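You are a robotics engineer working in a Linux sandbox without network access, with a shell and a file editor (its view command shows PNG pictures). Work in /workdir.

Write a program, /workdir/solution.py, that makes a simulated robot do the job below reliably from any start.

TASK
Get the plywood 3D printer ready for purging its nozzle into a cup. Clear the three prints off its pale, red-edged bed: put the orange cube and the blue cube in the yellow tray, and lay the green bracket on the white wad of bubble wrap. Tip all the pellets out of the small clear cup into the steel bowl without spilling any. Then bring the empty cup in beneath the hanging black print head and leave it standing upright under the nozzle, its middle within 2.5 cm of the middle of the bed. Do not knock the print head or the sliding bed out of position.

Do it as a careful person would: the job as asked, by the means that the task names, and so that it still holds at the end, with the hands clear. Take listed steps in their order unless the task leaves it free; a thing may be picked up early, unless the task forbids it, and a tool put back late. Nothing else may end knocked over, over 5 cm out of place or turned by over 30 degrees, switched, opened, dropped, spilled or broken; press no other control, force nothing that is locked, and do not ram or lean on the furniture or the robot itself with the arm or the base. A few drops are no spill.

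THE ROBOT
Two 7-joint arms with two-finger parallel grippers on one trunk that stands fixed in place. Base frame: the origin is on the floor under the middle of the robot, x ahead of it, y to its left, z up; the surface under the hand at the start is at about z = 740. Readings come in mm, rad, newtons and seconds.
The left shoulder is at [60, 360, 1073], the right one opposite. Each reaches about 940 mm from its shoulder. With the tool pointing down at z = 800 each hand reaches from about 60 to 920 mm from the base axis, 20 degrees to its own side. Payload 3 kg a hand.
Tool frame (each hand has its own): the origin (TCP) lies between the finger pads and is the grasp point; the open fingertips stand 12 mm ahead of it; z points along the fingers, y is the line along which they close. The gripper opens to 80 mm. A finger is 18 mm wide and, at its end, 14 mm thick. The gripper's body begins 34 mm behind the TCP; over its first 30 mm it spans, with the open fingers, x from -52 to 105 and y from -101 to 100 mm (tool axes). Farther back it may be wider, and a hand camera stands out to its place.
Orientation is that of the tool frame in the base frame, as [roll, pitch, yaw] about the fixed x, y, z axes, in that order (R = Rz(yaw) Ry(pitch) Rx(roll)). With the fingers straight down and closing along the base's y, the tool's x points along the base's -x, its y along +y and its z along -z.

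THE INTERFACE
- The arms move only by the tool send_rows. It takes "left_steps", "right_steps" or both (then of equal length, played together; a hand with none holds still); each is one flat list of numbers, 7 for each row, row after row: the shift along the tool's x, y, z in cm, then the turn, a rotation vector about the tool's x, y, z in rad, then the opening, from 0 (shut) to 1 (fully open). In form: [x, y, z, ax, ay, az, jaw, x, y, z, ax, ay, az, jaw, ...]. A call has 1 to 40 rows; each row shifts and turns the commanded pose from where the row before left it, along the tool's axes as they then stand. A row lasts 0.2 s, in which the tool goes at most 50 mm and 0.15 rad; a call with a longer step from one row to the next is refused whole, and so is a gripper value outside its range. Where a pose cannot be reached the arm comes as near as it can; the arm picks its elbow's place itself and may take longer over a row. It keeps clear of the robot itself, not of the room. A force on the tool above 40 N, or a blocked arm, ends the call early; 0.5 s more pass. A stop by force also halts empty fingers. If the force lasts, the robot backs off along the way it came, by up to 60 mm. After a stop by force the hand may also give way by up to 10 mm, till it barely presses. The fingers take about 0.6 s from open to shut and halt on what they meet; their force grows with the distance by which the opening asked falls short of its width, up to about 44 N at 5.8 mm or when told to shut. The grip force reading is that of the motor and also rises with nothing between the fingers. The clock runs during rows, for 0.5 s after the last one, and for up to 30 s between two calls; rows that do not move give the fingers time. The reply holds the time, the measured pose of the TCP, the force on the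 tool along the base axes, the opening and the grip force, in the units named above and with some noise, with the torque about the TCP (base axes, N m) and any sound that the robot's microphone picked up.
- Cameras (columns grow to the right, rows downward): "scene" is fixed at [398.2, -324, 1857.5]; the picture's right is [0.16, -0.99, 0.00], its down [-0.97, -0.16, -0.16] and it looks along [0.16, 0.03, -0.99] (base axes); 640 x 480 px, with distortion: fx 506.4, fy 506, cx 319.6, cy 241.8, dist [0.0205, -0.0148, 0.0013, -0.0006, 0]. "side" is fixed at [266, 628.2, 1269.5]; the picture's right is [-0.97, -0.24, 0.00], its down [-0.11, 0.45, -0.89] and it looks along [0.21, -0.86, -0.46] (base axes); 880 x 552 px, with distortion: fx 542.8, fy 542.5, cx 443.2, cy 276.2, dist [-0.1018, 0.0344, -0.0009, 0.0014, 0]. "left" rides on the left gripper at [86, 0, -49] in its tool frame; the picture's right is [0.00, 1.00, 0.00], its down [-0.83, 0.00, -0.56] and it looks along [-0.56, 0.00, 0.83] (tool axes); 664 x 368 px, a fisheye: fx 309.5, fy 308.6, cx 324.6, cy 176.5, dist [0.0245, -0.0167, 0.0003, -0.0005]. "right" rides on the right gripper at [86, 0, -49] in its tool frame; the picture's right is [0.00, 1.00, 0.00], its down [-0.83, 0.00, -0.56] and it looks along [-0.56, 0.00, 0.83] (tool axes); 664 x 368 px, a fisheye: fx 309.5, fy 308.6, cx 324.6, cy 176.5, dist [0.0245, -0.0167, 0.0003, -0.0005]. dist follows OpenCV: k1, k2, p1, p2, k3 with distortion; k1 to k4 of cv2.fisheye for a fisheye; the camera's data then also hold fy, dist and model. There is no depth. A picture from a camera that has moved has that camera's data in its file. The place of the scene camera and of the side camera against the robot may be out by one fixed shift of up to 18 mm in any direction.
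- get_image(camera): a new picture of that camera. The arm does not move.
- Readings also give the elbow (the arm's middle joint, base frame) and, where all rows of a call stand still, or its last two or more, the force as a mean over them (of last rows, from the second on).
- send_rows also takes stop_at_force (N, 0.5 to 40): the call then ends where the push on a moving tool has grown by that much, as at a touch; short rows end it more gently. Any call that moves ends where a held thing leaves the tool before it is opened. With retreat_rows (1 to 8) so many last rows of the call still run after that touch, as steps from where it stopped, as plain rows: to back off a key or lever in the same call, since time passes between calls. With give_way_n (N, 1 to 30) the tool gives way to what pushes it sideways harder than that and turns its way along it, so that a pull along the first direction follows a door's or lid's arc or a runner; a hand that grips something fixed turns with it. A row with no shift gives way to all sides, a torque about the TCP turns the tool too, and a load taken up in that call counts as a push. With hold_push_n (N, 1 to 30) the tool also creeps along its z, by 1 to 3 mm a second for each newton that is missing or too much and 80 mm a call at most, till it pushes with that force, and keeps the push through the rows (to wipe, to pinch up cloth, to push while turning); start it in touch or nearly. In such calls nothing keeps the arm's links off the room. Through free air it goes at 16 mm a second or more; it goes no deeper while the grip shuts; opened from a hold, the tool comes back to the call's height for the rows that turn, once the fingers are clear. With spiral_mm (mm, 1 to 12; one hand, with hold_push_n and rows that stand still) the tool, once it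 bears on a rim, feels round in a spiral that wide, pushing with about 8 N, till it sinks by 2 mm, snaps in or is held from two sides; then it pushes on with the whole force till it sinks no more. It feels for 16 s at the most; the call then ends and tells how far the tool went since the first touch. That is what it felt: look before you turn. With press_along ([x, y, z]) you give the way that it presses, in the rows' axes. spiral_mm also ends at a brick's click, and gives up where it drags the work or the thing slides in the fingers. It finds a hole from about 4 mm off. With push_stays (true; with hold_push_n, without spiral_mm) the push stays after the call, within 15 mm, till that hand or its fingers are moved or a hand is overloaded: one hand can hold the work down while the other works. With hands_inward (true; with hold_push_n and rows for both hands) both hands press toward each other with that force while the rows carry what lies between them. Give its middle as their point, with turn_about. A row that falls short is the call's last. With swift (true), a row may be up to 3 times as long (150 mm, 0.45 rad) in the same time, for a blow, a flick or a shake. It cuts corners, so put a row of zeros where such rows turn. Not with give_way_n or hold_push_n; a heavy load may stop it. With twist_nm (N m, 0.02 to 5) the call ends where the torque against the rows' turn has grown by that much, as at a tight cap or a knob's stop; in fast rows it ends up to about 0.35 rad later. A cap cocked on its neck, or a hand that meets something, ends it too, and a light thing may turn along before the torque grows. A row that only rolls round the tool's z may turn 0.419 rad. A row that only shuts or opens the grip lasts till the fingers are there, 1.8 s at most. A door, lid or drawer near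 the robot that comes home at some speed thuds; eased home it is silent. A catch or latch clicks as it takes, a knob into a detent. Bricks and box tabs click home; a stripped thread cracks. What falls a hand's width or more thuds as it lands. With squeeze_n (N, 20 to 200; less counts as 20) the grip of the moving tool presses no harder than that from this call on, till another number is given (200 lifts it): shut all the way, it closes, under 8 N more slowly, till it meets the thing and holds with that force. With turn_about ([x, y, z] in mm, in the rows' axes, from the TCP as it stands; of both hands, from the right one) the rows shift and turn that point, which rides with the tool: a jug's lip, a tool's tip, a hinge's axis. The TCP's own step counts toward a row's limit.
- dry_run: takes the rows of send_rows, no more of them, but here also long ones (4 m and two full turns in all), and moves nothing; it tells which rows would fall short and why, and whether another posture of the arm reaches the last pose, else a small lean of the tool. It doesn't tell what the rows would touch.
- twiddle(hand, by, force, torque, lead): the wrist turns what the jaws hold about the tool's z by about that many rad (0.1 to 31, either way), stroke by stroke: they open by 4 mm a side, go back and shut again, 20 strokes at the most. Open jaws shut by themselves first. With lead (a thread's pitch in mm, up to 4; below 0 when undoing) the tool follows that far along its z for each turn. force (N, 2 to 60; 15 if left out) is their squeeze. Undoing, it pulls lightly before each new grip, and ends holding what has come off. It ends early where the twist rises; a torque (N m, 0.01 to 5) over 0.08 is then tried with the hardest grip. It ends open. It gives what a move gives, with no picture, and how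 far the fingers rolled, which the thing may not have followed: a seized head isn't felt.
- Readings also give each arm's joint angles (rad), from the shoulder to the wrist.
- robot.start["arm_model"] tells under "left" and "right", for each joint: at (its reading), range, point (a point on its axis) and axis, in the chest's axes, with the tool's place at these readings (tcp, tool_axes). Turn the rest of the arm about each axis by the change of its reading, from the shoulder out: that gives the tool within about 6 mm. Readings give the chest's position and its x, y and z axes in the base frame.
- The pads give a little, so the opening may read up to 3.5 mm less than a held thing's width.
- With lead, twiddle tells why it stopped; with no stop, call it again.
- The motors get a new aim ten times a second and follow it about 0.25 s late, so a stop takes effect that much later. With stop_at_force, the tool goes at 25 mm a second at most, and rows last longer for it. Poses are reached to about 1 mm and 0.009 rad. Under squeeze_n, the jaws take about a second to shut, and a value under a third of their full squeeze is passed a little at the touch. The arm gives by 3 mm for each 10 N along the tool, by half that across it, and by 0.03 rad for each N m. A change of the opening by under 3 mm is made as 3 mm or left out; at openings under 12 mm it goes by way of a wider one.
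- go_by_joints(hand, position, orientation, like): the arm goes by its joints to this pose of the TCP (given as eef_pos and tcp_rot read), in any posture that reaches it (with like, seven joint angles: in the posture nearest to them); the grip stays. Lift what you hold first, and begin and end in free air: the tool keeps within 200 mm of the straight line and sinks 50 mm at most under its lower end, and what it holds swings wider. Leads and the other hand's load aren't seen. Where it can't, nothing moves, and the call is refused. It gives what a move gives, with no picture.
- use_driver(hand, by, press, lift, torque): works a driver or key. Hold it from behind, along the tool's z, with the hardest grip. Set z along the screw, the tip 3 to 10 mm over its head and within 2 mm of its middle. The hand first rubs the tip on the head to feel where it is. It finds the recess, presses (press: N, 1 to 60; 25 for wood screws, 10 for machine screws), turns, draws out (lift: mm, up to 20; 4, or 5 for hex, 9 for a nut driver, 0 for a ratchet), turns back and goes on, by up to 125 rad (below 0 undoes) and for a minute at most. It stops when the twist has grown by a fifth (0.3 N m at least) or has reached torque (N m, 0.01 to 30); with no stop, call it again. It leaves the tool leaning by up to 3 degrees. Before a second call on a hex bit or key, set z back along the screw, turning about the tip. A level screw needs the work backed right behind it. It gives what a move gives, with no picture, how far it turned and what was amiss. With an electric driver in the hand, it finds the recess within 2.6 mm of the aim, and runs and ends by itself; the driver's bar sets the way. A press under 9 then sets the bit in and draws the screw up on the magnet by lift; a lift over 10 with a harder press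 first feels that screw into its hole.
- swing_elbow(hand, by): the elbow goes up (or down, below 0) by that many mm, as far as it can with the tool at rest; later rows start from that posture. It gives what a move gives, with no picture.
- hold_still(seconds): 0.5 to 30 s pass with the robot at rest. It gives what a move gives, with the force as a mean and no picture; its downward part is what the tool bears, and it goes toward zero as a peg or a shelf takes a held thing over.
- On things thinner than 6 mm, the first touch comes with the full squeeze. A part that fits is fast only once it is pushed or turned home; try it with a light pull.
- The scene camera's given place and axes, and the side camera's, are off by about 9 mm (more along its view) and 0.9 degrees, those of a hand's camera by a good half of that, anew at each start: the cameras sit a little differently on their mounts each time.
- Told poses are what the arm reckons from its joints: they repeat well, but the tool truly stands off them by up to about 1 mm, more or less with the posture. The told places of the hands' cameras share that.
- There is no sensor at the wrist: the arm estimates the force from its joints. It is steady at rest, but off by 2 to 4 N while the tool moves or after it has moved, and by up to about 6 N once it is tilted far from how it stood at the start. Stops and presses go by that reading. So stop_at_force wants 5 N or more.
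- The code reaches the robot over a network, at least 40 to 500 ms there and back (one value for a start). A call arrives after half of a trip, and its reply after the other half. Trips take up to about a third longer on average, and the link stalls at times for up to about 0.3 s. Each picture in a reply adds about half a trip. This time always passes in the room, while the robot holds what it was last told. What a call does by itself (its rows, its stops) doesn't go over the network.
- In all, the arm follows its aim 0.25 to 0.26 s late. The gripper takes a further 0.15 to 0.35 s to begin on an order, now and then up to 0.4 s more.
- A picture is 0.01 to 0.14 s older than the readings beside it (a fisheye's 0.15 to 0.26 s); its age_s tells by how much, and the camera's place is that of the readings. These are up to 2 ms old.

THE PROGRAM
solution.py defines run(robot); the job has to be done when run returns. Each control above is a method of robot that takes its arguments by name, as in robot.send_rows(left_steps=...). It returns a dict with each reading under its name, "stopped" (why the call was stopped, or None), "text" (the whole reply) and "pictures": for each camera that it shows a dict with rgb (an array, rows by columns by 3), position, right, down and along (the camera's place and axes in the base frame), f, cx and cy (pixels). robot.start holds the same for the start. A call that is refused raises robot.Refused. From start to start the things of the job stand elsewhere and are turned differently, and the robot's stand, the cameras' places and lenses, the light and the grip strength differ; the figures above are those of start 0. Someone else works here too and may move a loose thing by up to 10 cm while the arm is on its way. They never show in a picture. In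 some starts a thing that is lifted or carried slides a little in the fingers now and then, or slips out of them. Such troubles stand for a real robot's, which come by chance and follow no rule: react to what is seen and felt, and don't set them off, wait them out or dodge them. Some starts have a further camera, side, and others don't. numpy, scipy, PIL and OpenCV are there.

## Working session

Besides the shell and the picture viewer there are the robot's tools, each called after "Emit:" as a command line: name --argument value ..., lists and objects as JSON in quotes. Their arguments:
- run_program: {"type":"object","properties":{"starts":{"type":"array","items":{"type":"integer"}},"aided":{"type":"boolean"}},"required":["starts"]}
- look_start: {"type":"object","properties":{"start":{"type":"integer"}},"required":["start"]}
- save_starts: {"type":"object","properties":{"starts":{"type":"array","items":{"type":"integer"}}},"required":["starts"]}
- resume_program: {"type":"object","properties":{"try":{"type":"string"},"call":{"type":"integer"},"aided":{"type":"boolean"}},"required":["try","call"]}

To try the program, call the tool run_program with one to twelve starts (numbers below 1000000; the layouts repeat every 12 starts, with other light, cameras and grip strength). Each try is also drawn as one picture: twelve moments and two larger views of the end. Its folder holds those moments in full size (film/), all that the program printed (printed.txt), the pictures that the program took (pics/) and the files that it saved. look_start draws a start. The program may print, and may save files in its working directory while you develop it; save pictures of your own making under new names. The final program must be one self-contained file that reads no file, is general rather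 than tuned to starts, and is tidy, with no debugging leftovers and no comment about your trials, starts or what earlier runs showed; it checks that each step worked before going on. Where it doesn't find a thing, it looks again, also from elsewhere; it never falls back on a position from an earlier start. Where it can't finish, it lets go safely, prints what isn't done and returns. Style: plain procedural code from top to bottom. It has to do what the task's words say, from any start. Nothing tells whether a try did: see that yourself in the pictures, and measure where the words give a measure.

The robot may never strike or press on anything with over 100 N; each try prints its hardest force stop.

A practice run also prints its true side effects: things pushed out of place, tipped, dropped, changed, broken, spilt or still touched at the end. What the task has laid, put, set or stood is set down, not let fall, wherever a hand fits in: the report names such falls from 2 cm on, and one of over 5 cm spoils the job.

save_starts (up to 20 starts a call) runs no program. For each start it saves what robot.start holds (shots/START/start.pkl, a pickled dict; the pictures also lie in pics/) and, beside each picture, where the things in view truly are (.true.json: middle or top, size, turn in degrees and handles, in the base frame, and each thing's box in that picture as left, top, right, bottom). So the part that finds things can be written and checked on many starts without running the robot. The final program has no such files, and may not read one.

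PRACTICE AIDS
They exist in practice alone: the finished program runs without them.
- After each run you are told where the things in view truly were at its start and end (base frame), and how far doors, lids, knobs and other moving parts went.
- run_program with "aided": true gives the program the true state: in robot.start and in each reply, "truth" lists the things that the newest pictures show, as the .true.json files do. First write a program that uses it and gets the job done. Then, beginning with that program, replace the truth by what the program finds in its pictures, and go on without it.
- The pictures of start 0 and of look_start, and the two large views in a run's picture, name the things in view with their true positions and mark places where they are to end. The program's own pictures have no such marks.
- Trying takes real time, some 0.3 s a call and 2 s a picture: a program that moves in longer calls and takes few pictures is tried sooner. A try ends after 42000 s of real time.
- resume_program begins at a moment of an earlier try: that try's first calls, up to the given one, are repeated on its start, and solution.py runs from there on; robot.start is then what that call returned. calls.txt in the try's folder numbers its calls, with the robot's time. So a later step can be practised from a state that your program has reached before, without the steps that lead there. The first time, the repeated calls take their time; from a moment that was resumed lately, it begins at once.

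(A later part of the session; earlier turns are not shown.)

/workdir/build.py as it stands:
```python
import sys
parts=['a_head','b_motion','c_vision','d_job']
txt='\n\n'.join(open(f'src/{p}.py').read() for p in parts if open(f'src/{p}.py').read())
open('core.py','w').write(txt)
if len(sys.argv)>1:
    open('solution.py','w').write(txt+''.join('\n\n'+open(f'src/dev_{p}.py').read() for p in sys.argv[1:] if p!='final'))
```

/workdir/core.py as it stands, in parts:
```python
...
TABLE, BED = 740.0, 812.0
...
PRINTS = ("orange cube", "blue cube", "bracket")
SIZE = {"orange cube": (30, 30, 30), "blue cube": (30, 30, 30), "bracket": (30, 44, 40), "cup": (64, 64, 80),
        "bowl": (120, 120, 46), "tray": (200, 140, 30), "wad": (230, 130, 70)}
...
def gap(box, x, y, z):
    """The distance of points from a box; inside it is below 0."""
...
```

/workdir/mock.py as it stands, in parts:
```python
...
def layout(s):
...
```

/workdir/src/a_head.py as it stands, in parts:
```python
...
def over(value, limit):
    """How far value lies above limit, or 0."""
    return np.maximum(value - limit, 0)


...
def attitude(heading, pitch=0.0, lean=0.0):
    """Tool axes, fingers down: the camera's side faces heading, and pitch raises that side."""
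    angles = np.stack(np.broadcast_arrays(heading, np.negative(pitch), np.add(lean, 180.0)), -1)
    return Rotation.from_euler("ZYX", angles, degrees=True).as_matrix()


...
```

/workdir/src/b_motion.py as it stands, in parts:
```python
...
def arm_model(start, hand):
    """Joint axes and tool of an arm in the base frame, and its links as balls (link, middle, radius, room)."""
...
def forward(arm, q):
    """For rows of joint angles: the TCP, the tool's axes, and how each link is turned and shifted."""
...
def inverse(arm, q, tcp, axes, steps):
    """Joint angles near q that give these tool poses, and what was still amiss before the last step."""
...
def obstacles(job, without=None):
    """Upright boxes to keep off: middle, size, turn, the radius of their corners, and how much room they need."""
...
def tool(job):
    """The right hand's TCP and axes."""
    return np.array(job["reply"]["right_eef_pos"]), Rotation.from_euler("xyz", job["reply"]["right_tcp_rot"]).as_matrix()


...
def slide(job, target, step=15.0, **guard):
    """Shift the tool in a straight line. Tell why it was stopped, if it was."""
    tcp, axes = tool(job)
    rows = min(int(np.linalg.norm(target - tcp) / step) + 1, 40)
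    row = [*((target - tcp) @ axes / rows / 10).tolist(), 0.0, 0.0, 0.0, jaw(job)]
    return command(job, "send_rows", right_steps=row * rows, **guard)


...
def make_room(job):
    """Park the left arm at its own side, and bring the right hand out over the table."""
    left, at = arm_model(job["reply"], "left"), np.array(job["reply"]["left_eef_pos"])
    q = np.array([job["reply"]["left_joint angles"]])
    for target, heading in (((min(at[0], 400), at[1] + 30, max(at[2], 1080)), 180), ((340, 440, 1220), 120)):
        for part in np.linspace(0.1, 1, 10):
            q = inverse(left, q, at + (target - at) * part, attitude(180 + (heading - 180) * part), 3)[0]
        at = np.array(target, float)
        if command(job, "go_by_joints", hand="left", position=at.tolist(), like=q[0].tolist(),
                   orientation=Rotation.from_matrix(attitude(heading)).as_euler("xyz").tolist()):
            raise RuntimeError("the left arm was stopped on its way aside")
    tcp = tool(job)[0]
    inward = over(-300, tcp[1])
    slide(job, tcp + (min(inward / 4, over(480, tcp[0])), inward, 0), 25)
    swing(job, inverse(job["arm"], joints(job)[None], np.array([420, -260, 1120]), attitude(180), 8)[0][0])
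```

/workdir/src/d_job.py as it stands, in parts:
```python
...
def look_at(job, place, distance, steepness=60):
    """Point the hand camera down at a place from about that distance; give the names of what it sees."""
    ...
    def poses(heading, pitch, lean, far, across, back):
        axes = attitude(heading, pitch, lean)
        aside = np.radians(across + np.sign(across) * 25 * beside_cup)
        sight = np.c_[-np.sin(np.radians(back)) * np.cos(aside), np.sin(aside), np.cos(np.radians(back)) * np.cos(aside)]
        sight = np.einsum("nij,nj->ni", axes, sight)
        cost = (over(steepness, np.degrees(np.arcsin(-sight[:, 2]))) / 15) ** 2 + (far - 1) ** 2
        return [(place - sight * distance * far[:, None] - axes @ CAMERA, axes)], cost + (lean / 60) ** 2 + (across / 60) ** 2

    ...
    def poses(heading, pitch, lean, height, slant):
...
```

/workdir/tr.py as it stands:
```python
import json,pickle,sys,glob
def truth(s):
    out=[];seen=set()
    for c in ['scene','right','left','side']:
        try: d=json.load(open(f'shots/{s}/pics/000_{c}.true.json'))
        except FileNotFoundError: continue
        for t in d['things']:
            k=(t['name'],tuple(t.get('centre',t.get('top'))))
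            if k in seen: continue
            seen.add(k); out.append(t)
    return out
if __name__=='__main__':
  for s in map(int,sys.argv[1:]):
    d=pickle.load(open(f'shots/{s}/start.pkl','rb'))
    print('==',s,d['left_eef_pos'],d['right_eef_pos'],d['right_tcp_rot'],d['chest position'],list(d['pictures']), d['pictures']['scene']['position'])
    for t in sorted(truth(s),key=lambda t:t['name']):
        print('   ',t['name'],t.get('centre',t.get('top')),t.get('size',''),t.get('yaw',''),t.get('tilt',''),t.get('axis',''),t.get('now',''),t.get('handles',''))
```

```bash
cd /workdir && cat > z1.py <<'E'
from mock import *
for s in(15,18,20,23):
    b,W=layout(s); print(s,b,[((W[n]['at']-b)[:2].round(),round(W[n]['turn'])) for n in C.PRINTS])
def gaps(arm,q,B):
    hand=np.array(C.HAND+[(0,s*47,0,12,11) for s in(-1,1)]); tcp,axes,tu,sh=C.forward(arm,q)
    P=np.concatenate([np.einsum("nkij,kj->nki",tu[:,arm["link"]],arm["middle"])+sh[:,arm["link"]],tcp[:,None]+hand[:,:3]@axes.transpose(0,2,1)],1)
    return np.min([C.gap(b,*P.transpose(2,0,1)) for b in B],0)-np.r_[arm['radius'],hand[:,3]]
for s in range(40):
    st=pickle.load(open(f'shots/{s}/start.pkl','rb')); bed,W=layout(s%12); arm=C.arm_model(st,'right'); q=np.array([st['right_joint angles']]); tcp=np.array(st['right_eef_pos'])
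    B=C.obstacles(dict(bed=dict(at=bed,turn=0),things={},held=None))[7:]
    inward=C.over(-300,tcp[1]); Q=[q[0]]
    for p in np.linspace(tcp,tcp+(min(inward/4,C.over(480,tcp[0])),inward,0),20)[1:]: Q.append(C.inverse(arm,Q[-1][None],p,C.attitude(180),3)[0][0])
    g=C.inverse(arm,Q[-1][None],np.array([420,-260,1120]),C.attitude(180),8)[0][0]
    G=gaps(arm,np.r_[Q,np.linspace(Q[-1],g,20)],B)
    if G.min()<20: print(s,tcp-bed*[1,1,0],'start %.0f ball %d; min %.0f at %d ball %d; end %.0f'%(G[0].min(),G[0].argmin(),G.min(),G.min(1).argmin(),G.min(0).argmin(),G[-1].min()),q[0,:3])
E
python3 z1.py
```

```text
15 [ 745. -455.  812.] [(array([ 20., -38.]), 200), (array([-31., 106.]), 339), (array([32., 76.]), 7)]
18 [ 745. -405.  812.] [(array([-43.,  47.]), 232), (array([-66., -98.]), 208), (array([69., 12.]), 171)]
20 [ 695. -505.  812.] [(array([ -62., -100.]), 119), (array([-111.,   68.]), 32), (array([  38., -116.]), 168)]
23 [ 695. -455.  812.] [(array([  63., -114.]), 305), (array([ 41., -59.]), 339), (array([ 1., 58.]), 228)]
2 [-402.4   -4.8 1160.4] start 19 ball 15; min 19 at 0 ball 15; end 60 [-0.1  -0.89 -0.05]
3 [-401.4   13.2 1101.8] start 1 ball 15; min 1 at 0 ball 15; end 114 [-0.25 -0.85 -0.02]
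4 [-269.8 -107.5 1153.5] start 19 ball 50; min 19 at 0 ball 50; end 69 [-0.33 -0.37 -0.02]
6 [-320.6    3.9 1136.7] start 4 ball 15; min 4 at 0 ball 15; end 55 [-0.07 -0.61 -0.04]
7 [-421.7   44.3 1109.4] start 24 ball 0; min 18 at 19 ball 0; end 49 [ 0.07 -0.98 -0.05]
12 [-440.6   21.9 1080.2] start 6 ball 15; min 6 at 0 ball 15; end 105 [-0.21 -0.81 -0.03]
13 [-294.5  -72.6 1121.8] start 0 ball 50; min 0 at 0 ball 50; end 125 [-0.43 -0.56 -0.03]
17 [-390.5   -4.9 1146. ] start 5 ball 15; min 5 at 0 ball 15; end 57 [-0.08 -0.85 -0.07]
19 [-453.2   18.2 1143.9] start 11 ball 15; min 11 at 0 ball 15; end 57 [-0.03 -1.09 -0.06]
24 [-436.    25.4 1062.8] start 9 ball 25; min 9 at 0 ball 25; end 105 [-0.21 -0.78 -0.01]
27 [-448.1    9.4 1134.1] start -2 ball 15; min -2 at 0 ball 15; end 122 [-0.29 -1.03 -0.04]
28 [-436.9   30.4 1078.7] start 15 ball 25; min 4 at 19 ball 0; end 43 [ 0.1  -1.05 -0.14]
30 [-436.9   30.  1072.8] start 13 ball 25; min 3 at 19 ball 0; end 41 [ 0.1  -1.05 -0.14]
31 [-433.5   32.9 1063.4] start 17 ball 25; min 16 at 19 ball 0; end 49 [ 0.03 -1.03 -0.07]
34 [-428.6   37.1 1076.2] start 22 ball 25; min 15 at 19 ball 0; end 48 [ 0.06 -1.01 -0.07]
39 [-454.1   28.8 1093.1] start 11 ball 15; min 11 at 0 ball 15; end 78 [ 0.07 -1.12 -0.27]
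```

```bash
cd /workdir && python3 - <<'E'
s=open('src/b_motion.py').read()
s=s.replace("""    slide(job, tcp + (min(inward / 4, over(480, tcp[0])), inward, 0), 25)
""","""    slide(job, np.array([np.clip(tcp[0] + inward / 4, 410, max(tcp[0], 510)), tcp[1] + inward, tcp[2]]), 25)
""")
open('src/b_motion.py','w').write(s)
E
cat > src/dev_log.py <<'E'
# ================= development only =================
import pickle, time
np.set_printoptions(suppress=True, precision=1, linewidth=200)
DEV = dict(truth={}, meta=[], calls=[])
NAMES = {'printed bracket': 'bracket', 'pellet cup': 'cup', 'sorting bowl': 'bowl', 'kitting tray floor': 'tray', 'wad of bubble wrap': 'wad', 'plywood printer bed': 'bed'}
def note(*a):
    line = '%5.1f ' % DEV['job']['reply']['time'] + ' '.join(str(x) for x in a)
    DEV['calls'].append(line); print(line)
def take_truth(job, truth):
    W, seen = DEV['truth'], {}
    cubes = [t for t in truth if t['name'] == 'test cube']
    if len(cubes) == 2: seen['orange cube'], seen['blue cube'] = cubes
    elif cubes:
        where = lambda n: tool(job)[0] if DEV.get('carried') == n else W.get(n, {'centre': [9e3] * 3})['centre']
        seen[min(PRINTS[:2], key=lambda n: np.linalg.norm(np.array(cubes[0]['centre']) - where(n)))] = cubes[0]
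    for t in truth:
        if t['name'] in NAMES: seen[NAMES[t['name']]] = t
    for n, t in seen.items():
        t.setdefault('centre', t.get('top'))
        if n == job['held']:
            tcp, axes = tool(job); off = (np.array(t['centre']) - tcp) @ axes - job['foot'] - job['upward'] * job['things'][n]['size'][2] / 2
            tilt = np.degrees(np.arccos(np.clip(axes[2] @ job['upward'], -1, 1)))
            if np.linalg.norm(off) > 3.5 or abs(tilt - t['tilt']) > 4: note('in hand', n, 'off', off, 'tilt %.0f/%.0f' % (t['tilt'], tilt))
        elif n == DEV.get('carried'):
            note('lies', n, t['centre'], t['tilt']); DEV['carried'] = None
        elif n in W and np.linalg.norm(np.array(t['centre']) - W[n]['centre']) > 2.5: note('MOVED', n, W[n]['centre'], W[n].get('yaw'), '->', t['centre'], t.get('yaw'), t.get('tilt'), 'tcp', tool(job)[0].round())
        W[n] = t
    return seen
def spy(job):
    robot = job['robot']; DEV['job'] = job
    class Spy:
        start, Refused = robot.start, robot.Refused
        def __getattr__(self, control):
            def call(**k):
                before = job['reply']; r = getattr(robot, control)(**k)
                if job['held']: DEV['carried'] = job['held']
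                DEV['n'] = DEV.get('n', 0) + 1
                if control == 'get_image':
                    DEV['seen'] = take_truth(job, r.get('truth', []))
                    DEV['meta'].append(dict(n=DEV['n'], camera=k['camera'], truth=dict(DEV['truth']), seen=list(DEV['seen']), tool=tool(job), time=before['time'], things={a: dict(b) for a, b in job['things'].items()},
                                            **{key: job.get(key) for key in ('held', 'width', 'foot', 'upward', 'poured', 'mount', 'bed')}))
                    return r
                extra = ''
                if control == 'go_by_joints' and k['hand'] == 'right':
                    arm = job['arm']; _, _, tu, sh = forward(arm, np.array([k['like'], r['right_joint angles']]))
                    P = np.einsum('nkij,kj->nki', tu[:, arm['link']], arm['middle']) + sh[:, arm['link']]; d = np.linalg.norm(P[0] - P[1], axis=1)
                    extra = 'dev elbow %.0f wrist %.0f' % (d[:5].max(), d[-4:].max())
                    if d[:5].max() > 40 or d[-4:].max() > 22: note(DEV['n'], extra, np.round(k['like'], 2).tolist(), r['right_joint angles'])
                DEV['calls'].append('%5.1f #%d %s %s w%.1f F%s q%s %s %s' % (r['time'], DEV['n'], control[:4], r['right_eef_pos'], r['right_gripper_width'], r['right_wrist_force'], np.round(r['right_joint angles'], 2).tolist(), extra, r['stopped'] or ''))
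                odd = {a: b for a, b in r.items() if a not in robot.start and 'allow' not in a and 'mean' not in a}
                if r['stopped'] or odd: note('#%d' % DEV['n'], control, r['stopped'], r['right_eef_pos'], r['right_wrist_force'], r['right_gripper_width'], str(odd)[:200])
                return r
            return call
    job['robot'] = Spy()
    take_truth(job, robot.start.get('truth', []))
plain_attempt, plain_run, plain_choose = attempt, run, choose_posture
def attempt(job, what, *a):
    if DEV.get('job') is not job: spy(job)
    DEV['calls'].append('--- ' + what)
    return plain_attempt(job, what, *a)
def choose_posture(job, poses, *a, **k):
    x, q = plain_choose(job, poses, *a, **k); DEV['calls'].append('    %s %s' % (poses.__qualname__.split('.')[0], x)); return x, q
def run(robot):
    t = time.process_time()
    try: plain_run(robot)
    finally:
        job = DEV['job']; print('cpu %.0f' % (time.process_time() - t))
        pickle.dump(dict(meta=DEV['meta'], things=job['things'], bed=job.get('bed'), mount=job.get('mount')), open('meta.pkl', 'wb')); open('log.txt', 'w').write('\n'.join(DEV['calls']) + '\n')
E
cat > src/dev_aided.py <<'E'
def look(job):
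    job['robot'].get_image(camera='right'); seen = set()
    for n, t in DEV['seen'].items():
        if n == 'bed': job.setdefault('bed', dict(at=np.r_[t['centre'][:2], BED], turn=0.))
        elif n != job['held']:
            job['things'][n] = dict(at=np.r_[t['centre'][:2], t.get('foot_top_z', [740])[0]], turn=t['yaw'], size=SIZE[n], error=1.); seen.add(n)
    return seen
def find_bed(job):
    look(job); job['robot'].get_image(camera='left')
    look_at(job, job['bed']['at'] + (-330, 370, -72), 300, 60)
    look_at(job, job['bed']['at'] - (20, 0, 0), 250, 60)
def pellets_in_hand(job):
    look(job); job['robot'].get_image(camera='left'); return False
E
python3 build.py log aided && sed -i 's/tcp+(min(inward\/4,C.over(480,tcp\[0\])),inward,0)/np.array([np.clip(tcp[0]+inward\/4,410,max(tcp[0],510)),tcp[1]+inward,tcp[2]])/' z1.py && python3 z1.py | awk '$0!~/ at 0 /'
```

```text
15 [ 745. -455.  812.] [(array([ 20., -38.]), 200), (array([-31., 106.]), 339), (array([32., 76.]), 7)]
18 [ 745. -405.  812.] [(array([-43.,  47.]), 232), (array([-66., -98.]), 208), (array([69., 12.]), 171)]
20 [ 695. -505.  812.] [(array([ -62., -100.]), 119), (array([-111.,   68.]), 32), (array([  38., -116.]), 168)]
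23 [ 695. -455.  812.] [(array([  63., -114.]), 305), (array([ 41., -59.]), 339), (array([ 1., 58.]), 228)]
```

Emit:
run_program --starts '[0,4,8,10]' --aided true

```text
start 0: the program ran to its end; ended at 186 s after 110 calls; force stops 0; side effects: none; picture: runs/007_start0/film.png
truly, at the start (base frame, mm): test cube middle [818.0, -481.0, 827.0], turned 43.0 degrees; kitting tray floor top [492.0, 109.0, 743.0], turned 10.0 degrees; test cube middle [797.0, -538.0, 827.0], turned -7.0 degrees; printed bracket middle [692.0, -355.0, 832.0], turned 4.0 degrees; wad of bubble wrap middle [387.0, -484.0, 775.0], turned -98.0 degrees; pellet cup middle [497.0, -181.0, 780.0], turned 168.0 degrees; sorting bowl middle [455.0, -59.0, 763.0], turned 95.0 degrees; plywood printer bed middle [795.0, -455.0, 804.0], slid to 60.0 (shut -60.0, open 60.0); bike load selector dial middle [286.0, -591.0, 1100.0], turned to 0.0 degrees (shut 0.0, open 120.0); bike desk middle [178.0, -750.0, 1136.0], slid to -0.0 (shut 0.0, open 100.0); small carton middle [521.0, -362.0, 782.0], turned -90.0 degrees
truly, at the end (base frame, mm): test cube middle [495.0, 111.0, 759.0], turned 111.0 degrees; kitting tray floor top [492.0, 109.0, 743.0], turned 10.0 degrees; test cube middle [545.0, 121.0, 759.0], turned 26.0 degrees; printed bracket middle [386.0, -481.0, 827.0], turned -77.0 degrees; wad of bubble wrap middle [387.0, -484.0, 775.0], turned -98.0 degrees; pellet cup middle [792.0, -458.0, 852.0], turned -102.0 degrees; sorting bowl middle [455.0, -59.0, 763.0], turned 95.0 degrees; plywood printer bed middle [795.0, -455.0, 804.0], slid to 60.0 (shut -60.0, open 60.0); small carton middle [521.0, -362.0, 782.0], turned -90.0 degrees; plywood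 printer power switch middle [839.0, -283.0, 1034.0], turned to -0.0 degrees (shut 0.0, open 50.0); plywood printer print head middle [776.0, -455.0, 1132.0], slid to 0.0 (shut -120.0, open 120.0); plywood printer gantry middle [809.0, -460.0, 1130.0], slid to 240.0 (shut 0.0, open 250.0); kitting tray middle [492.0, 109.0, 755.0], turned 10.0 degrees
truly, parts that move: plywood printer bed slides from -60 (shut) to 60 (open) mm: 60 at the start, 60 to 60 on the way, 60 at the end; bike load selector dial turns from 0 (shut) to 120 (open) degrees: 0 at the start, 0 to 0 on the way, 0 at the end; bike desk slides from 0 (shut) to 100 (open) mm: -0 at the start, -0 to -0 on the way, -0 at the end; plywood printer print head slides from -120 (shut) to 120 (open) mm: 0 at the start, 0 to 0 on the way, 0 at the end; plywood printer gantry slides from 0 (shut) to 250 (open) mm: 240 at the start, 240 to 240 on the way, 240 at the end; plywood printer power switch turns from 0 (shut) to 50 (open) degrees: -0 at the start, -0 to -0 on the way, -0 at the end; plywood printer home button slides from 0 (shut) to 3 (open) mm: -0 at the start, -0 to -0 on the way, -0 at the end; bike desk clamp knob turns from 0 (shut) to 180 (open) degrees: 180 at the start, 180 to 180 on the way, 180 at the end
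 25.8 #19 send_rows stopped in row 7 (right hand): the held thing left the tool; the commanded pose is now the measured one [813.0, -476.3, 881.3] [-0.9, -0.5, 0.2] 19.9 {'stopped in row 7 (right hand)': 'the held thing left the tool; the commanded pose is now the measured one'}
Orange cube into the tray: the orange cube slipped out of the fingers.
 34.9 lies orange cube [812.0, -467.0, 827.0] 0
 63.0 lies orange cube [495.0, 111.0, 759.0] 0
 91.2 lies blue cube [545.0, 121.0, 759.0] 0
119.0 lies bracket [386.0, -481.0, 827.0] 6
181.3 lies cup [792.0, -458.0, 852.0] 0
Done.
cpu 6

start 4: the program ran to its end; ended at 372 s after 262 calls; force stops 0; side effects: cube tipped; picture: runs/007_start4/film.png
truly, at the start (base frame, mm): test cube middle [697.0, -522.0, 827.0], turned 120.0 degrees; kitting tray floor top [362.0, 189.0, 743.0], turned 8.0 degrees; test cube middle [716.0, -421.0, 827.0], turned -35.0 degrees; printed bracket middle [738.0, -337.0, 832.0], turned 154.0 degrees; wad of bubble wrap middle [337.0, -434.0, 775.0], turned -98.0 degrees; pellet cup middle [337.0, -1.0, 780.0], turned 36.0 degrees; sorting bowl middle [470.0, -31.0, 763.0], turned 74.0 degrees; plywood printer bed middle [745.0, -405.0, 804.0], slid to 60.0 (shut -60.0, open 60.0); filament feed tube middle [536.0, -729.0, 1250.0]; bike load selector dial middle [236.0, -541.0, 1100.0], turned to 0.0 degrees (shut 0.0, open 120.0); plywood printer print head middle [726.0, -405.0, 1132.0], slid to 0.0 (shut -120.0, open 120.0); plywood printer gantry middle [759.0, -410.0, 1130.0], slid to 240.0 (shut 0.0, open 250.0); enclosure left door middle [412.0, -809.0, 964.0], turned to 41.0 degrees (shut 0.0, open 120.0); kitting tray middle [362.0, 189.0, 755.0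], turned 8.0 degrees; ear muffs middle [535.0, -573.0, 809.0], turned -20.0 degrees; safety glasses middle [599.0, -850.0, 1262.0], turned -20.0 degrees
truly, at the end (base frame, mm): 
truly, parts that move: plywood printer bed slides from -60 (shut) to 60 (open) mm: 60 at the start, 60 to 60 on the way, 60 at the end; bike load selector dial turns from 0 (shut) to 120 (open) degrees: 0 at the start, 0 to 0 on the way, 0 at the end; plywood printer print head slides from -120 (shut) to 120 (open) mm: 0 at the start, 0 to 0 on the way, 0 at the end; plywood printer gantry slides from 0 (shut) to 250 (open) mm: 240 at the start, 240 to 240 on the way, 240 at the end; enclosure left door turns from 0 (shut) to 120 (open) degrees: 41 at the start, 41 to 41 on the way, 41 at the end; bike desk slides from 0 (shut) to 100 (open) mm: -0 at the start, -0 to -0 on the way, -0 at the end; plywood printer power switch turns from 0 (shut) to 50 (open) degrees: -0 at the start, -0 to -0 on the way, -0 at the end
 43.1 lies orange cube [365.0, 191.0, 759.0] 0
 59.0 38 dev elbow 141 wrist 227 [2.03, 0.78, -0.82, 2.05, 0.29, 0.54, -1.77] [1.574, 0.572, -0.791, 2.251, 0.106, 0.379, -2.0]
 59.0 #38 go_by_joints stopped (right hand): the held thing left the tool; the commanded pose is now the measured one [491.7, 5.4, 842.7] [-17.6, 27.8, -0.9] 0.0 {'stopped (right hand)': 'the held thing left the tool; the commanded pose is now the measured one'}
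Blue cube into the tray: the blue cube slipped out of the fingers.
 64.9 lies blue cube [444.0, -116.0, 755.0] 180
Blue cube into the tray: the blue cube is nowhere to be seen.
Blue cube into the tray: the blue cube is nowhere to be seen.
Blue cube into the tray: the blue cube is nowhere to be seen.
Blue cube into the tray: the blue cube is nowhere to be seen.
Blue cube into the tray: the blue cube is nowhere to be seen.
Not done: Blue cube into the tray; Bracket onto the wad; Pellets into the bowl; Cup under the nozzle
cpu 15

start 8: the program ran to its end; ended at 176 s after 104 calls; force stops 0; side effects: none; picture: runs/007_start8/film.png
truly, at the start (base frame, mm): test cube middle [768.0, -495.0, 827.0], turned -7.0 degrees; kitting tray floor top [399.0, 99.0, 743.0], turned 20.0 degrees; test cube middle [710.0, -537.0, 827.0], turned -168.0 degrees; printed bracket middle [587.0, -515.0, 832.0], turned 14.0 degrees; wad of bubble wrap middle [287.0, -534.0, 775.0], turned -98.0 degrees; pellet cup middle [348.0, -263.0, 780.0], turned 93.0 degrees; sorting bowl middle [389.0, -96.0, 763.0], turned 113.0 degrees; plywood printer bed middle [695.0, -505.0, 804.0], slid to 60.0 (shut -60.0, open 60.0); packed sleeping bag middle [835.0, -50.0, 1103.0], turned -90.0 degrees; small carton middle [421.0, -412.0, 782.0], turned -90.0 degrees; plywood printer print head middle [676.0, -505.0, 1132.0], slid to 0.0 (shut -120.0, open 120.0); plywood printer power switch middle [739.0, -333.0, 1034.0], turned to -0.0 degrees (shut 0.0, open 50.0); plywood printer gantry middle [709.0, -510.0, 1130.0], slid to 240.0 (shut 0.0, open 250.0); camping carton middle [795.0, -30.0, 849.0], turned -90.0 degrees; ear muffs middle [485.0, -673.0, 809.0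], turned -20.0 degrees; tape roll middle [386.0, -678.0, 752.0], turned -90.0 degrees
truly, at the end (base frame, mm): test cube middle [405.0, 105.0, 759.0], turned 0.0 degrees; kitting tray floor top [399.0, 99.0, 743.0], turned 20.0 degrees; test cube middle [349.0, 81.0, 759.0], turned -21.0 degrees; printed bracket middle [292.0, -516.0, 828.0], turned -98.0 degrees; wad of bubble wrap middle [287.0, -534.0, 775.0], turned -98.0 degrees; pellet cup middle [690.0, -504.0, 852.0], turned -169.0 degrees; sorting bowl middle [341.0, -162.0, 763.0], turned 115.0 degrees; plywood printer bed middle [695.0, -505.0, 804.0], slid to 60.0 (shut -60.0, open 60.0); small carton middle [421.0, -412.0, 782.0], turned -90.0 degrees; plywood printer power switch middle [739.0, -333.0, 1034.0], turned to -0.0 degrees (shut 0.0, open 50.0); plywood printer print head middle [676.0, -505.0, 1132.0], slid to 0.0 (shut -120.0, open 120.0); plywood printer gantry middle [709.0, -510.0, 1130.0], slid to 240.0 (shut 0.0, open 250.0)
truly, parts that move: plywood printer bed slides from -60 (shut) to 60 (open) mm: 60 at the start, 60 to 60 on the way, 60 at the end; plywood printer print head slides from -120 (shut) to 120 (open) mm: 0 at the start, 0 to 0 on the way, 0 at the end; plywood printer power switch turns from 0 (shut) to 50 (open) degrees: -0 at the start, -0 to -0 on the way, -0 at the end; plywood printer gantry slides from 0 (shut) to 250 (open) mm: 240 at the start, 240 to 240 on the way, 240 at the end; plywood printer home button slides from 0 (shut) to 3 (open) mm: -0 at the start, -0 to -0 on the way, -0 at the end; bike desk clamp knob turns from 0 (shut) to 180 (open) degrees: 180 at the start, 180 to 180 on the way, 180 at the end; enclosure left door turns from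 0 (shut) to 120 (open) degrees: 41 at the start, 41 to 41 on the way, 41 at the end; bike desk slides from 0 (shut) to 100 (open) mm: -0 at the start, -0 to -0 on the way, -0 at the end
6 {'stops so far': 1}
133.5 #75 go_by_joints None [366.0, -187.5, 850.4] [-0.2, 0.1, -0.9] 61.6 {'stops so far': 1}
134.7 #76 go_by_joints None [364.2, -184.3, 847.3] [-0.7, -0.6, -1.1] 61.6 {'stops so far': 1}
136.0 #77 go_by_joints None [361.5, -180.7, 848.0] [0.0, 0.4, -2.1] 61.6 {'stops so far': 1}
137.0 #78 go_by_joints None [358.3, -179.0, 848.5] [0.1, 1.1, -0.7] 61.6 {'stops so far': 1}
138.1 #79 go_by_joints None [356.5, -175.6, 848.7] [-1.4, 0.4, -1.8] 61.6 {'stops so far': 1}
139.1 #80 go_by_joints None [352.1, -172.4, 849.4] [-0.7, 2.0, -2.0] 61.6 {'stops so far': 1}
140.1 #81 go_by_joints None [349.4, -169.5, 849.5] [-0.4, 0.6, -1.5] 61.6 {'stops so far': 1}
141.1 #82 go_by_joints None [345.8, -165.9, 851.3] [-1.5, 1.5, -2.5] 61.6 {'stops so far': 1}
142.1 #83 hold_still None [345.8, -165.8, 851.2] [-1.6, 1.8, -2.3] 61.6 {'stops so far': 1}
144.2 #84 go_by_joints None [364.1, -184.3, 847.1] [-0.2, 1.8, -0.7] 61.6 {'stops so far': 1}
146.3 #85 go_by_joints None [376.6, -196.9, 872.4] [-1.1, 1.1, -1.0] 61.6 {'stops so far': 1}
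148.4 #86 go_by_joints None [473.3, -101.4, 900.7] [-1.4, -1.8, -0.2] 61.6 {'stops so far': 1}
150.2 #89 go_by_joints None [435.8, -175.8, 836.1] [0.2, 0.1, -0.5] 61.6 {'stops so far': 1}
152.4 #90 go_by_joints None [431.9, -236.1, 861.5] [0.4, 1.0, -0.5] 61.6 {'stops so far': 1}
153.9 #91 go_by_joints None [403.9, -241.4, 968.1] [0.5, -0.3, -1.1] 61.6 {'stops so far': 1}
156.1 #92 go_by_joints None [567.0, -362.5, 895.8] [-0.8, 0.2, 0.3] 61.6 {'stops so far': 1}
158.0 #93 go_by_joints None [686.7, -501.1, 930.7] [-2.3, 1.8, -1.1] 61.6 {'stops so far': 1}
160.0 #94 send_rows None [686.8, -503.8, 888.1] [-1.3, 0.1, 1.6] 61.6 {'stops so far': 1}
162.3 #95 send_rows None [686.9, -501.4, 875.1] [-0.7, 1.5, 0.1] 61.6 {'stops so far': 1}
164.3 #96 send_rows None [686.9, -501.4, 875.1] [-0.5, 1.3, 0.5] 79.6 {'stops so far': 1}
165.9 #97 send_rows None [686.6, -501.3, 929.5] [-1.2, 1.2, -1.9] 79.6 {'stops so far': 1}
167.7 #98 go_by_joints None [603.4, -494.9, 909.3] [0.5, 0.3, 0.5] 79.6 {'stops so far': 1}
169.0 #99 go_by_joints None [559.8, -570.0, 869.4] [-0.3, 0.4, 1.2] 79.6 {'stops so far': 1}
170.6 #100 go_by_joints None [604.1, -563.4, 933.6] [-0.8, 0.4, -1.3] 79.6 {'stops so far': 1}
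172.1 lies cup [690.0, -504.0, 852.0] 0
172.1 #102 go_by_joints None [480.5, -342.9, 941.9] [1.2, -0.4, -0.2] 79.6 {'stops so far': 1}
174.2 #103 go_by_joints None [411.3, -246.9, 1062.1] [0.7, -0.2, -0.7] 79.6 {'stops so far': 1}
Done.
cpu 10

start 10: the program ran to its end; ended at 172 s after 102 calls; force stops 0; side effects: none; picture: runs/007_start10/film.png
truly, at the start (base frame, mm): test cube middle [750.0, -362.0, 827.0], turned -56.0 degrees; kitting tray floor top [421.0, 168.0, 743.0], turned -118.0 degrees; test cube middle [668.0, -348.0, 827.0], turned -76.0 degrees; printed bracket middle [624.0, -417.0, 832.0], turned -33.0 degrees; wad of bubble wrap middle [337.0, -434.0, 775.0], turned -98.0 degrees; pellet cup middle [324.0, -153.0, 780.0], turned -47.0 degrees; sorting bowl middle [466.0, -37.0, 763.0], turned -170.0 degrees; plywood printer bed middle [745.0, -405.0, 804.0], slid to 60.0 (shut -60.0, open 60.0); bike load selector dial middle [236.0, -541.0, 1100.0], turned to 0.0 degrees (shut 0.0, open 120.0); small carton middle [471.0, -312.0, 782.0], turned -90.0 degrees; plywood printer print head middle [726.0, -405.0, 1132.0], slid to 0.0 (shut -120.0, open 120.0); plywood printer power switch middle [789.0, -233.0, 1034.0], turned to -0.0 degrees (shut 0.0, open 50.0); plywood printer gantry middle [759.0, -410.0, 1130.0], slid to 240.0 (shut 0.0, open 250.0); packed sleeping bag middle [885.0, 50.0, 1103.0], turned -90.0 degrees; kitting tray middle [421.0, 168.0, 755.0], turned -118.0 degrees; ear muffs middle [535.0, -573.0, 809.0], turned -20.0 degrees
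truly, at the end (base frame, mm): test cube middle [417.0, 169.0, 759.0], turned 4.0 degrees; kitting tray floor top [421.0, 168.0, 743.0], turned -118.0 degrees; test cube middle [398.0, 118.0, 759.0], turned -111.0 degrees; printed bracket middle [343.0, -416.0, 828.0], turned -87.0 degrees; wad of bubble wrap middle [337.0, -434.0, 775.0], turned -98.0 degrees; pellet cup middle [741.0, -405.0, 852.0], turned 109.0 degrees; sorting bowl middle [466.0, -37.0, 763.0], turned -170.0 degrees; plywood printer bed middle [745.0, -405.0, 804.0], slid to 60.0 (shut -60.0, open 60.0); small carton middle [471.0, -312.0, 782.0], turned -90.0 degrees; plywood printer print head middle [726.0, -405.0, 1132.0], slid to 0.0 (shut -120.0, open 120.0); plywood printer gantry middle [759.0, -410.0, 1130.0], slid to 240.0 (shut 0.0, open 250.0); kitting tray middle [421.0, 168.0, 755.0], turned -118.0 degrees
truly, parts that move: plywood printer bed slides from -60 (shut) to 60 (open) mm: 60 at the start, 60 to 60 on the way, 60 at the end; bike load selector dial turns from 0 (shut) to 120 (open) degrees: 0 at the start, 0 to 0 on the way, 0 at the end; plywood printer print head slides from -120 (shut) to 120 (open) mm: 0 at the start, 0 to 0 on the way, 0 at the end; plywood printer power switch turns from 0 (shut) to 50 (open) degrees: -0 at the start, -0 to -0 on the way, -0 at the end; plywood printer gantry slides from 0 (shut) to 250 (open) mm: 240 at the start, 240 to 240 on the way, 240 at the end; plywood printer home button slides from 0 (shut) to 3 (open) mm: -0 at the start, -0 to -0 on the way, -0 at the end; bike desk clamp knob turns from 0 (shut) to 180 (open) degrees: 180 at the start, 180 to 180 on the way, 180 at the end; enclosure left door turns from 0 (shut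) to 120 (open) degrees: 41 at the start, 41 to 41 on the way, 41 at the end
 43.5 lies orange cube [417.0, 169.0, 759.0] 0
 74.0 lies blue cube [398.0, 118.0, 759.0] 0
104.2 lies bracket [343.0, -416.0, 828.0] 6
166.8 lies cup [741.0, -405.0, 852.0] 0
Done.
cpu 9
```

```bash
cd /workdir; sed -n '/Blue cube/,$p' runs/007_start4/log.txt | head -30 | cut -c1-230; echo; grep -v "None" runs/007_start8/log.txt | grep -n -B4 -A4 "MOVED\|stopped" | cut -c1-230; echo; sed -n '/Orange cube/,$p' runs/007_start0/log.txt | head -14 | cut -c1-200
```

```text
--- Blue cube into the tray
 44.4 #29 send [365.5, 191.2, 819.5] w52.2 F[-0.7, 0.5, 0.5] q[1.18, 0.6, -0.02, 1.97, -1.31, 0.67, -0.9]  
    plan_grasp [324.3  24.    4.   21.1   1. ]
 47.3 #30 go_b [517.3, -133.6, 851.9] w52.2 F[-1.5, 0.0, -0.2] q[0.42, 0.26, 0.03, 2.41, -0.29, 0.41, -2.14] dev elbow 5 wrist 4 
 48.9 #31 go_b [697.5, -408.5, 883.2] w52.2 F[-2.5, -0.3, 0.0] q[0.35, 0.47, -0.41, 2.15, -0.01, 0.17, -2.51] dev elbow 8 wrist 8 
 49.8 #33 send [697.5, -408.3, 883.1] w52.2 F[-2.5, -0.2, -0.1] q[0.35, 0.47, -0.41, 2.15, -0.01, 0.16, -2.51]  
 52.6 #34 send [716.4, -421.2, 832.3] w52.2 F[-2.6, -0.4, -0.2] q[0.24, 0.62, -0.32, 2.06, 0.01, 0.1, -2.53]  
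 54.4 #35 send [716.5, -421.2, 832.7] w30.3 F[-1.9, -0.5, 0.4] q[0.24, 0.62, -0.32, 2.06, 0.01, 0.1, -2.53]  
 56.4 #36 send [697.5, -409.1, 882.6] w30.0 F[0.7, 0.2, 0.6] q[0.33, 0.47, -0.4, 2.15, -0.04, 0.16, -2.49]  
    plan_setting [705.3  -1.3 -49.9   0.7]
 59.0 #37 go_b [568.2, -273.1, 855.9] w30.0 F[0.9, -0.6, 1.2] q[1.12, 0.4, -0.86, 2.48, -0.03, 0.22, -2.25] dev elbow 3 wrist 2 
 59.0 38 dev elbow 141 wrist 227 [2.03, 0.78, -0.82, 2.05, 0.29, 0.54, -1.77] [1.574, 0.572, -0.791, 2.251, 0.106, 0.379, -2.0]
 60.6 #38 go_b [491.7, 5.4, 842.7] w0.0 F[-17.6, 27.8, -0.9] q[1.57, 0.57, -0.79, 2.25, 0.11, 0.38, -2.0] dev elbow 141 wrist 227 stopped (right hand): the held thing left the tool; the commanded pose is now the measured one
 59.0 #38 go_by_joints stopped (right hand): the held thing left the tool; the commanded pose is now the measured one [491.7, 5.4, 842.7] [-17.6, 27.8, -0.9] 0.0 {'stopped (right hand)': 'the held thing left the tool; the commande
 63.1 #39 send [491.4, 4.4, 842.2] w79.5 F[0.2, 0.3, 0.2] q[1.61, 0.59, -0.82, 2.24, 0.09, 0.4, -1.96]  
    look_at [347.4  18.8   3.7   1.   -1.2  34.3]
 64.9 #40 go_b [496.3, -13.7, 930.6] w79.5 F[0.6, 1.0, 2.0] q[2.03, 0.6, -1.28, 2.32, 0.72, 0.5, -2.68] dev elbow 21 wrist 9 
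 64.9 lies blue cube [444.0, -116.0, 755.0] 180
 66.6 #42 send [496.2, -13.6, 930.4] w51.8 F[0.6, 1.1, 2.0] q[2.03, 0.61, -1.28, 2.32, 0.72, 0.5, -2.68]  
    plan_grasp [104.3  10.5   0.6  19.3   0.6]
 70.8 #43 go_b [503.1, -86.0, 834.1] w51.8 F[1.1, 0.4, 0.0] q[1.03, 0.38, -0.45, 2.31, 0.25, 0.52, -0.4] dev elbow 3 wrist 2 
 74.1 #44 go_b [445.6, -121.7, 809.2] w51.8 F[-1.2, 0.7, 0.5] q[0.28, 0.28, 0.26, 2.55, 0.38, 0.3, 1.49] dev elbow 0 wrist 1 
 75.8 #46 send [445.8, -121.6, 809.3] w79.5 F[-1.5, 0.7, 0.2] q[0.28, 0.28, 0.26, 2.55, 0.38, 0.3, 1.49]  
    look_at [611.5  21.8   2.7   1.    3.7  22.5]
 79.2 #47 go_b [470.2, -63.3, 937.8] w79.5 F[1.7, -0.2, 0.0] q[0.38, 0.22, 0.33, 2.12, -0.34, 1.14, -0.35] dev elbow 3 wrist 2 
    look_at [207.7   1.6  -0.2   0.9  -1.8  20.4]
 80.9 #49 go_b [464.2, -99.2, 860.1] w79.5 F[1.0, 0.4, -1.0] q[0.37, 0.2, 0.19, 2.44, -0.06, 0.53, 0.13] dev elbow 3 wrist 2 
    look_at [584.1  13.    0.2   1.   -4.6  23.9]
 82.6 #51 go_b [410.2, -46.2, 960.7] w79.5 F[0.6, -1.8, -0.3] q[0.44, 0.04, 0.3, 2.28, -0.03, 1.04, -0.02] dev elbow 1 wrist 1 
    look_at [524.2  27.1   3.4   1.1   3.7  35.7]

30- 46.8 #28 send [406.0, 104.3, 819.0] w52.3 F[-1.0, 1.0, -1.7] q[1.89, 0.74, -0.91, 2.26, -0.68, 0.12, -1.28]  
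31-    plan_grasp [ 4.4 30.1 -5.3 19.2  0.6]
32- 51.9 #29 go_b [472.8, -350.8, 882.2] w52.3 F[-0.8, 1.9, 0.5] q[0.54, -0.05, -0.59, 2.76, -0.87, 0.27, -1.5] dev elbow 2 wrist 1 
33- 55.0 #30 go_b [694.6, -538.5, 881.6] w52.3 F[-1.7, 1.7, -1.3] q[-0.63, 0.52, 0.3, 2.13, -0.37, -0.01, -3.22] dev elbow 5 wrist 9 
34: 55.0 MOVED bowl [389.0, -96.0, 763.0] 113.0 -> [341.0, -162.0, 763.0] 115.0 0 tcp [ 695. -538.  882.]
35- 55.8 #32 send [694.6, -538.1, 881.6] w52.3 F[-1.3, 1.9, -0.7] q[-0.63, 0.52, 0.3, 2.13, -0.37, -0.01, -3.22]  
36- 58.6 #33 send [709.9, -537.3, 831.0] w52.3 F[-0.3, 1.0, 1.9] q[-0.52, 0.66, 0.2, 2.04, -0.4, -0.07, -3.19]  
37- 60.2 #34 send [709.9, -537.3, 831.0] w30.0 F[-0.3, 1.1, 1.9] q[-0.52, 0.66, 0.2, 2.04, -0.4, -0.07, -3.19]  
38- 62.1 #35 send [693.9, -538.8, 881.3] w30.0 F[-0.4, 0.7, -1.5] q[-0.64, 0.52, 0.3, 2.13, -0.41, -0.01, -3.19]  
--
54- 90.2 #50 send [583.5, -500.6, 831.0] w30.0 F[-1.5, 0.7, 1.5] q[0.18, 0.41, -0.41, 2.33, -0.16, 0.34, 1.26]  
55- 92.2 #51 send [582.2, -496.6, 880.9] w30.0 F[-1.3, -0.2, -0.7] q[0.23, 0.28, -0.45, 2.34, -0.21, 0.45, 1.28]  
56-    plan_setting [353.8  -7.5 -21.2   2.8]
57- 92.2 52 dev elbow 63 wrist 106 [-0.47, -0.21, -0.02, 2.82, -0.18, 0.88, -3.39] [-0.241, -0.023, -0.204, 2.683, 0.62, 0.545, -2.046]
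58: 97.3 #52 go_b [434.5, -517.5, 878.7] w30.0 F[0.7, -1.5, 0.7] q[-0.24, -0.02, -0.2, 2.68, 0.62, 0.55, -2.05] dev elbow 63 wrist 106 stopped (right hand): the arm was blocked; the commanded pose is now the measured one
59: 92.2 #52 go_by_joints stopped (right hand): the arm was blocked; the commanded pose is now the measured one [434.5, -517.5, 878.7] [0.7, -1.5, 0.7] 30.0 {'the right wrist leant on something, up to 18 N': '', 'stops so far': 1,
60-    plan_setting [356.6  -7.8 -18.9   2.3]
61- 99.4 #53 go_b [506.7, -346.6, 949.5] w30.0 F[0.2, -1.1, 0.6] q[-0.02, -0.12, 0.05, 2.56, 0.03, 0.69, -2.08] dev elbow 2 wrist 1 
62-101.9 #54 go_b [308.3, -516.6, 884.6] w30.0 F[-0.2, -0.6, -0.2] q[-0.21, -0.21, -0.3, 2.82, -0.28, 0.89, -3.36] dev elbow 3 wrist 2 
63-104.4 #56 send [310.5, -516.8, 843.7] w30.0 F[0.5, -0.7, -0.3] q[-0.2, -0.06, -0.3, 2.82, -0.26, 0.74, -3.36]  

--- Orange cube into the tray
 16.4 #12 send [684.3, -355.3, 953.0] w52.0 F[-1.2, 0.7, 1.3] q[0.8, 0.38, -0.74, 2.12, -0.92, 0.53, -1.23]  
    plan_grasp [312.8  37.7  -0.4  20.8   0.2]
 18.5 #13 go_b [683.6, -401.4, 881.0] w52.0 F[0.0, 0.1, -0.1] q[0.42, 0.46, -0.47, 2.12, -0.38, 0.36, -1.84] dev elbow 6 wrist 3 
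 20.1 #14 go_b [812.6, -475.8, 882.8] w52.0 F[0.2, -0.3, 2.7] q[0.34, 0.82, -0.55, 1.67, -0.32, 0.3, -2.0] dev elbow 8 wrist 6 
 21.3 #16 send [812.5, -475.1, 882.6] w52.0 F[-0.5, -0.8, 1.3] q[0.35, 0.82, -0.56, 1.68, -0.32, 0.29, -1.99]  
 24.2 #17 send [817.4, -480.6, 833.3] w52.0 F[-0.2, 0.2, 1.8] q[0.31, 0.93, -0.54, 1.61, -0.32, 0.24, -1.95]  
 25.8 #18 send [817.4, -480.5, 833.2] w30.0 F[0.1, 0.2, 1.5] q[0.31, 0.93, -0.54, 1.61, -0.32, 0.24, -1.95]  
 27.8 #19 send [813.0, -476.3, 881.3] w19.9 F[-0.9, -0.5, 0.2] q[0.33, 0.82, -0.55, 1.67, -0.35, 0.3, -1.98]  stopped in row 7 (right hand): the held thing left the tool; the commanded pose is now the
 25.8 #19 send_rows stopped in row 7 (right hand): the held thing left the tool; the commanded pose is now the measured one [813.0, -476.3, 881.3] [-0.9, -0.5, 0.2] 19.9 {'stopped in row 7 (right hand
    plan_setting [704.9  -1.3   7.5  -4.8]
 30.4 #20 go_b [597.2, -389.8, 860.8] w0.0 F[2.0, -0.3, 2.1] q[0.56, 0.34, -0.6, 2.39, -0.58, 0.26, -1.93] dev elbow 3 wrist 1 
 32.2 #21 send [596.7, -389.1, 861.1] w79.6 F[1.6, 0.3, 2.2] q[0.56, 0.34, -0.6, 2.39, -0.58, 0.26, -1.93]  
    look_at [574.1  14.7  -0.3   1.    0.2  35.3]
```

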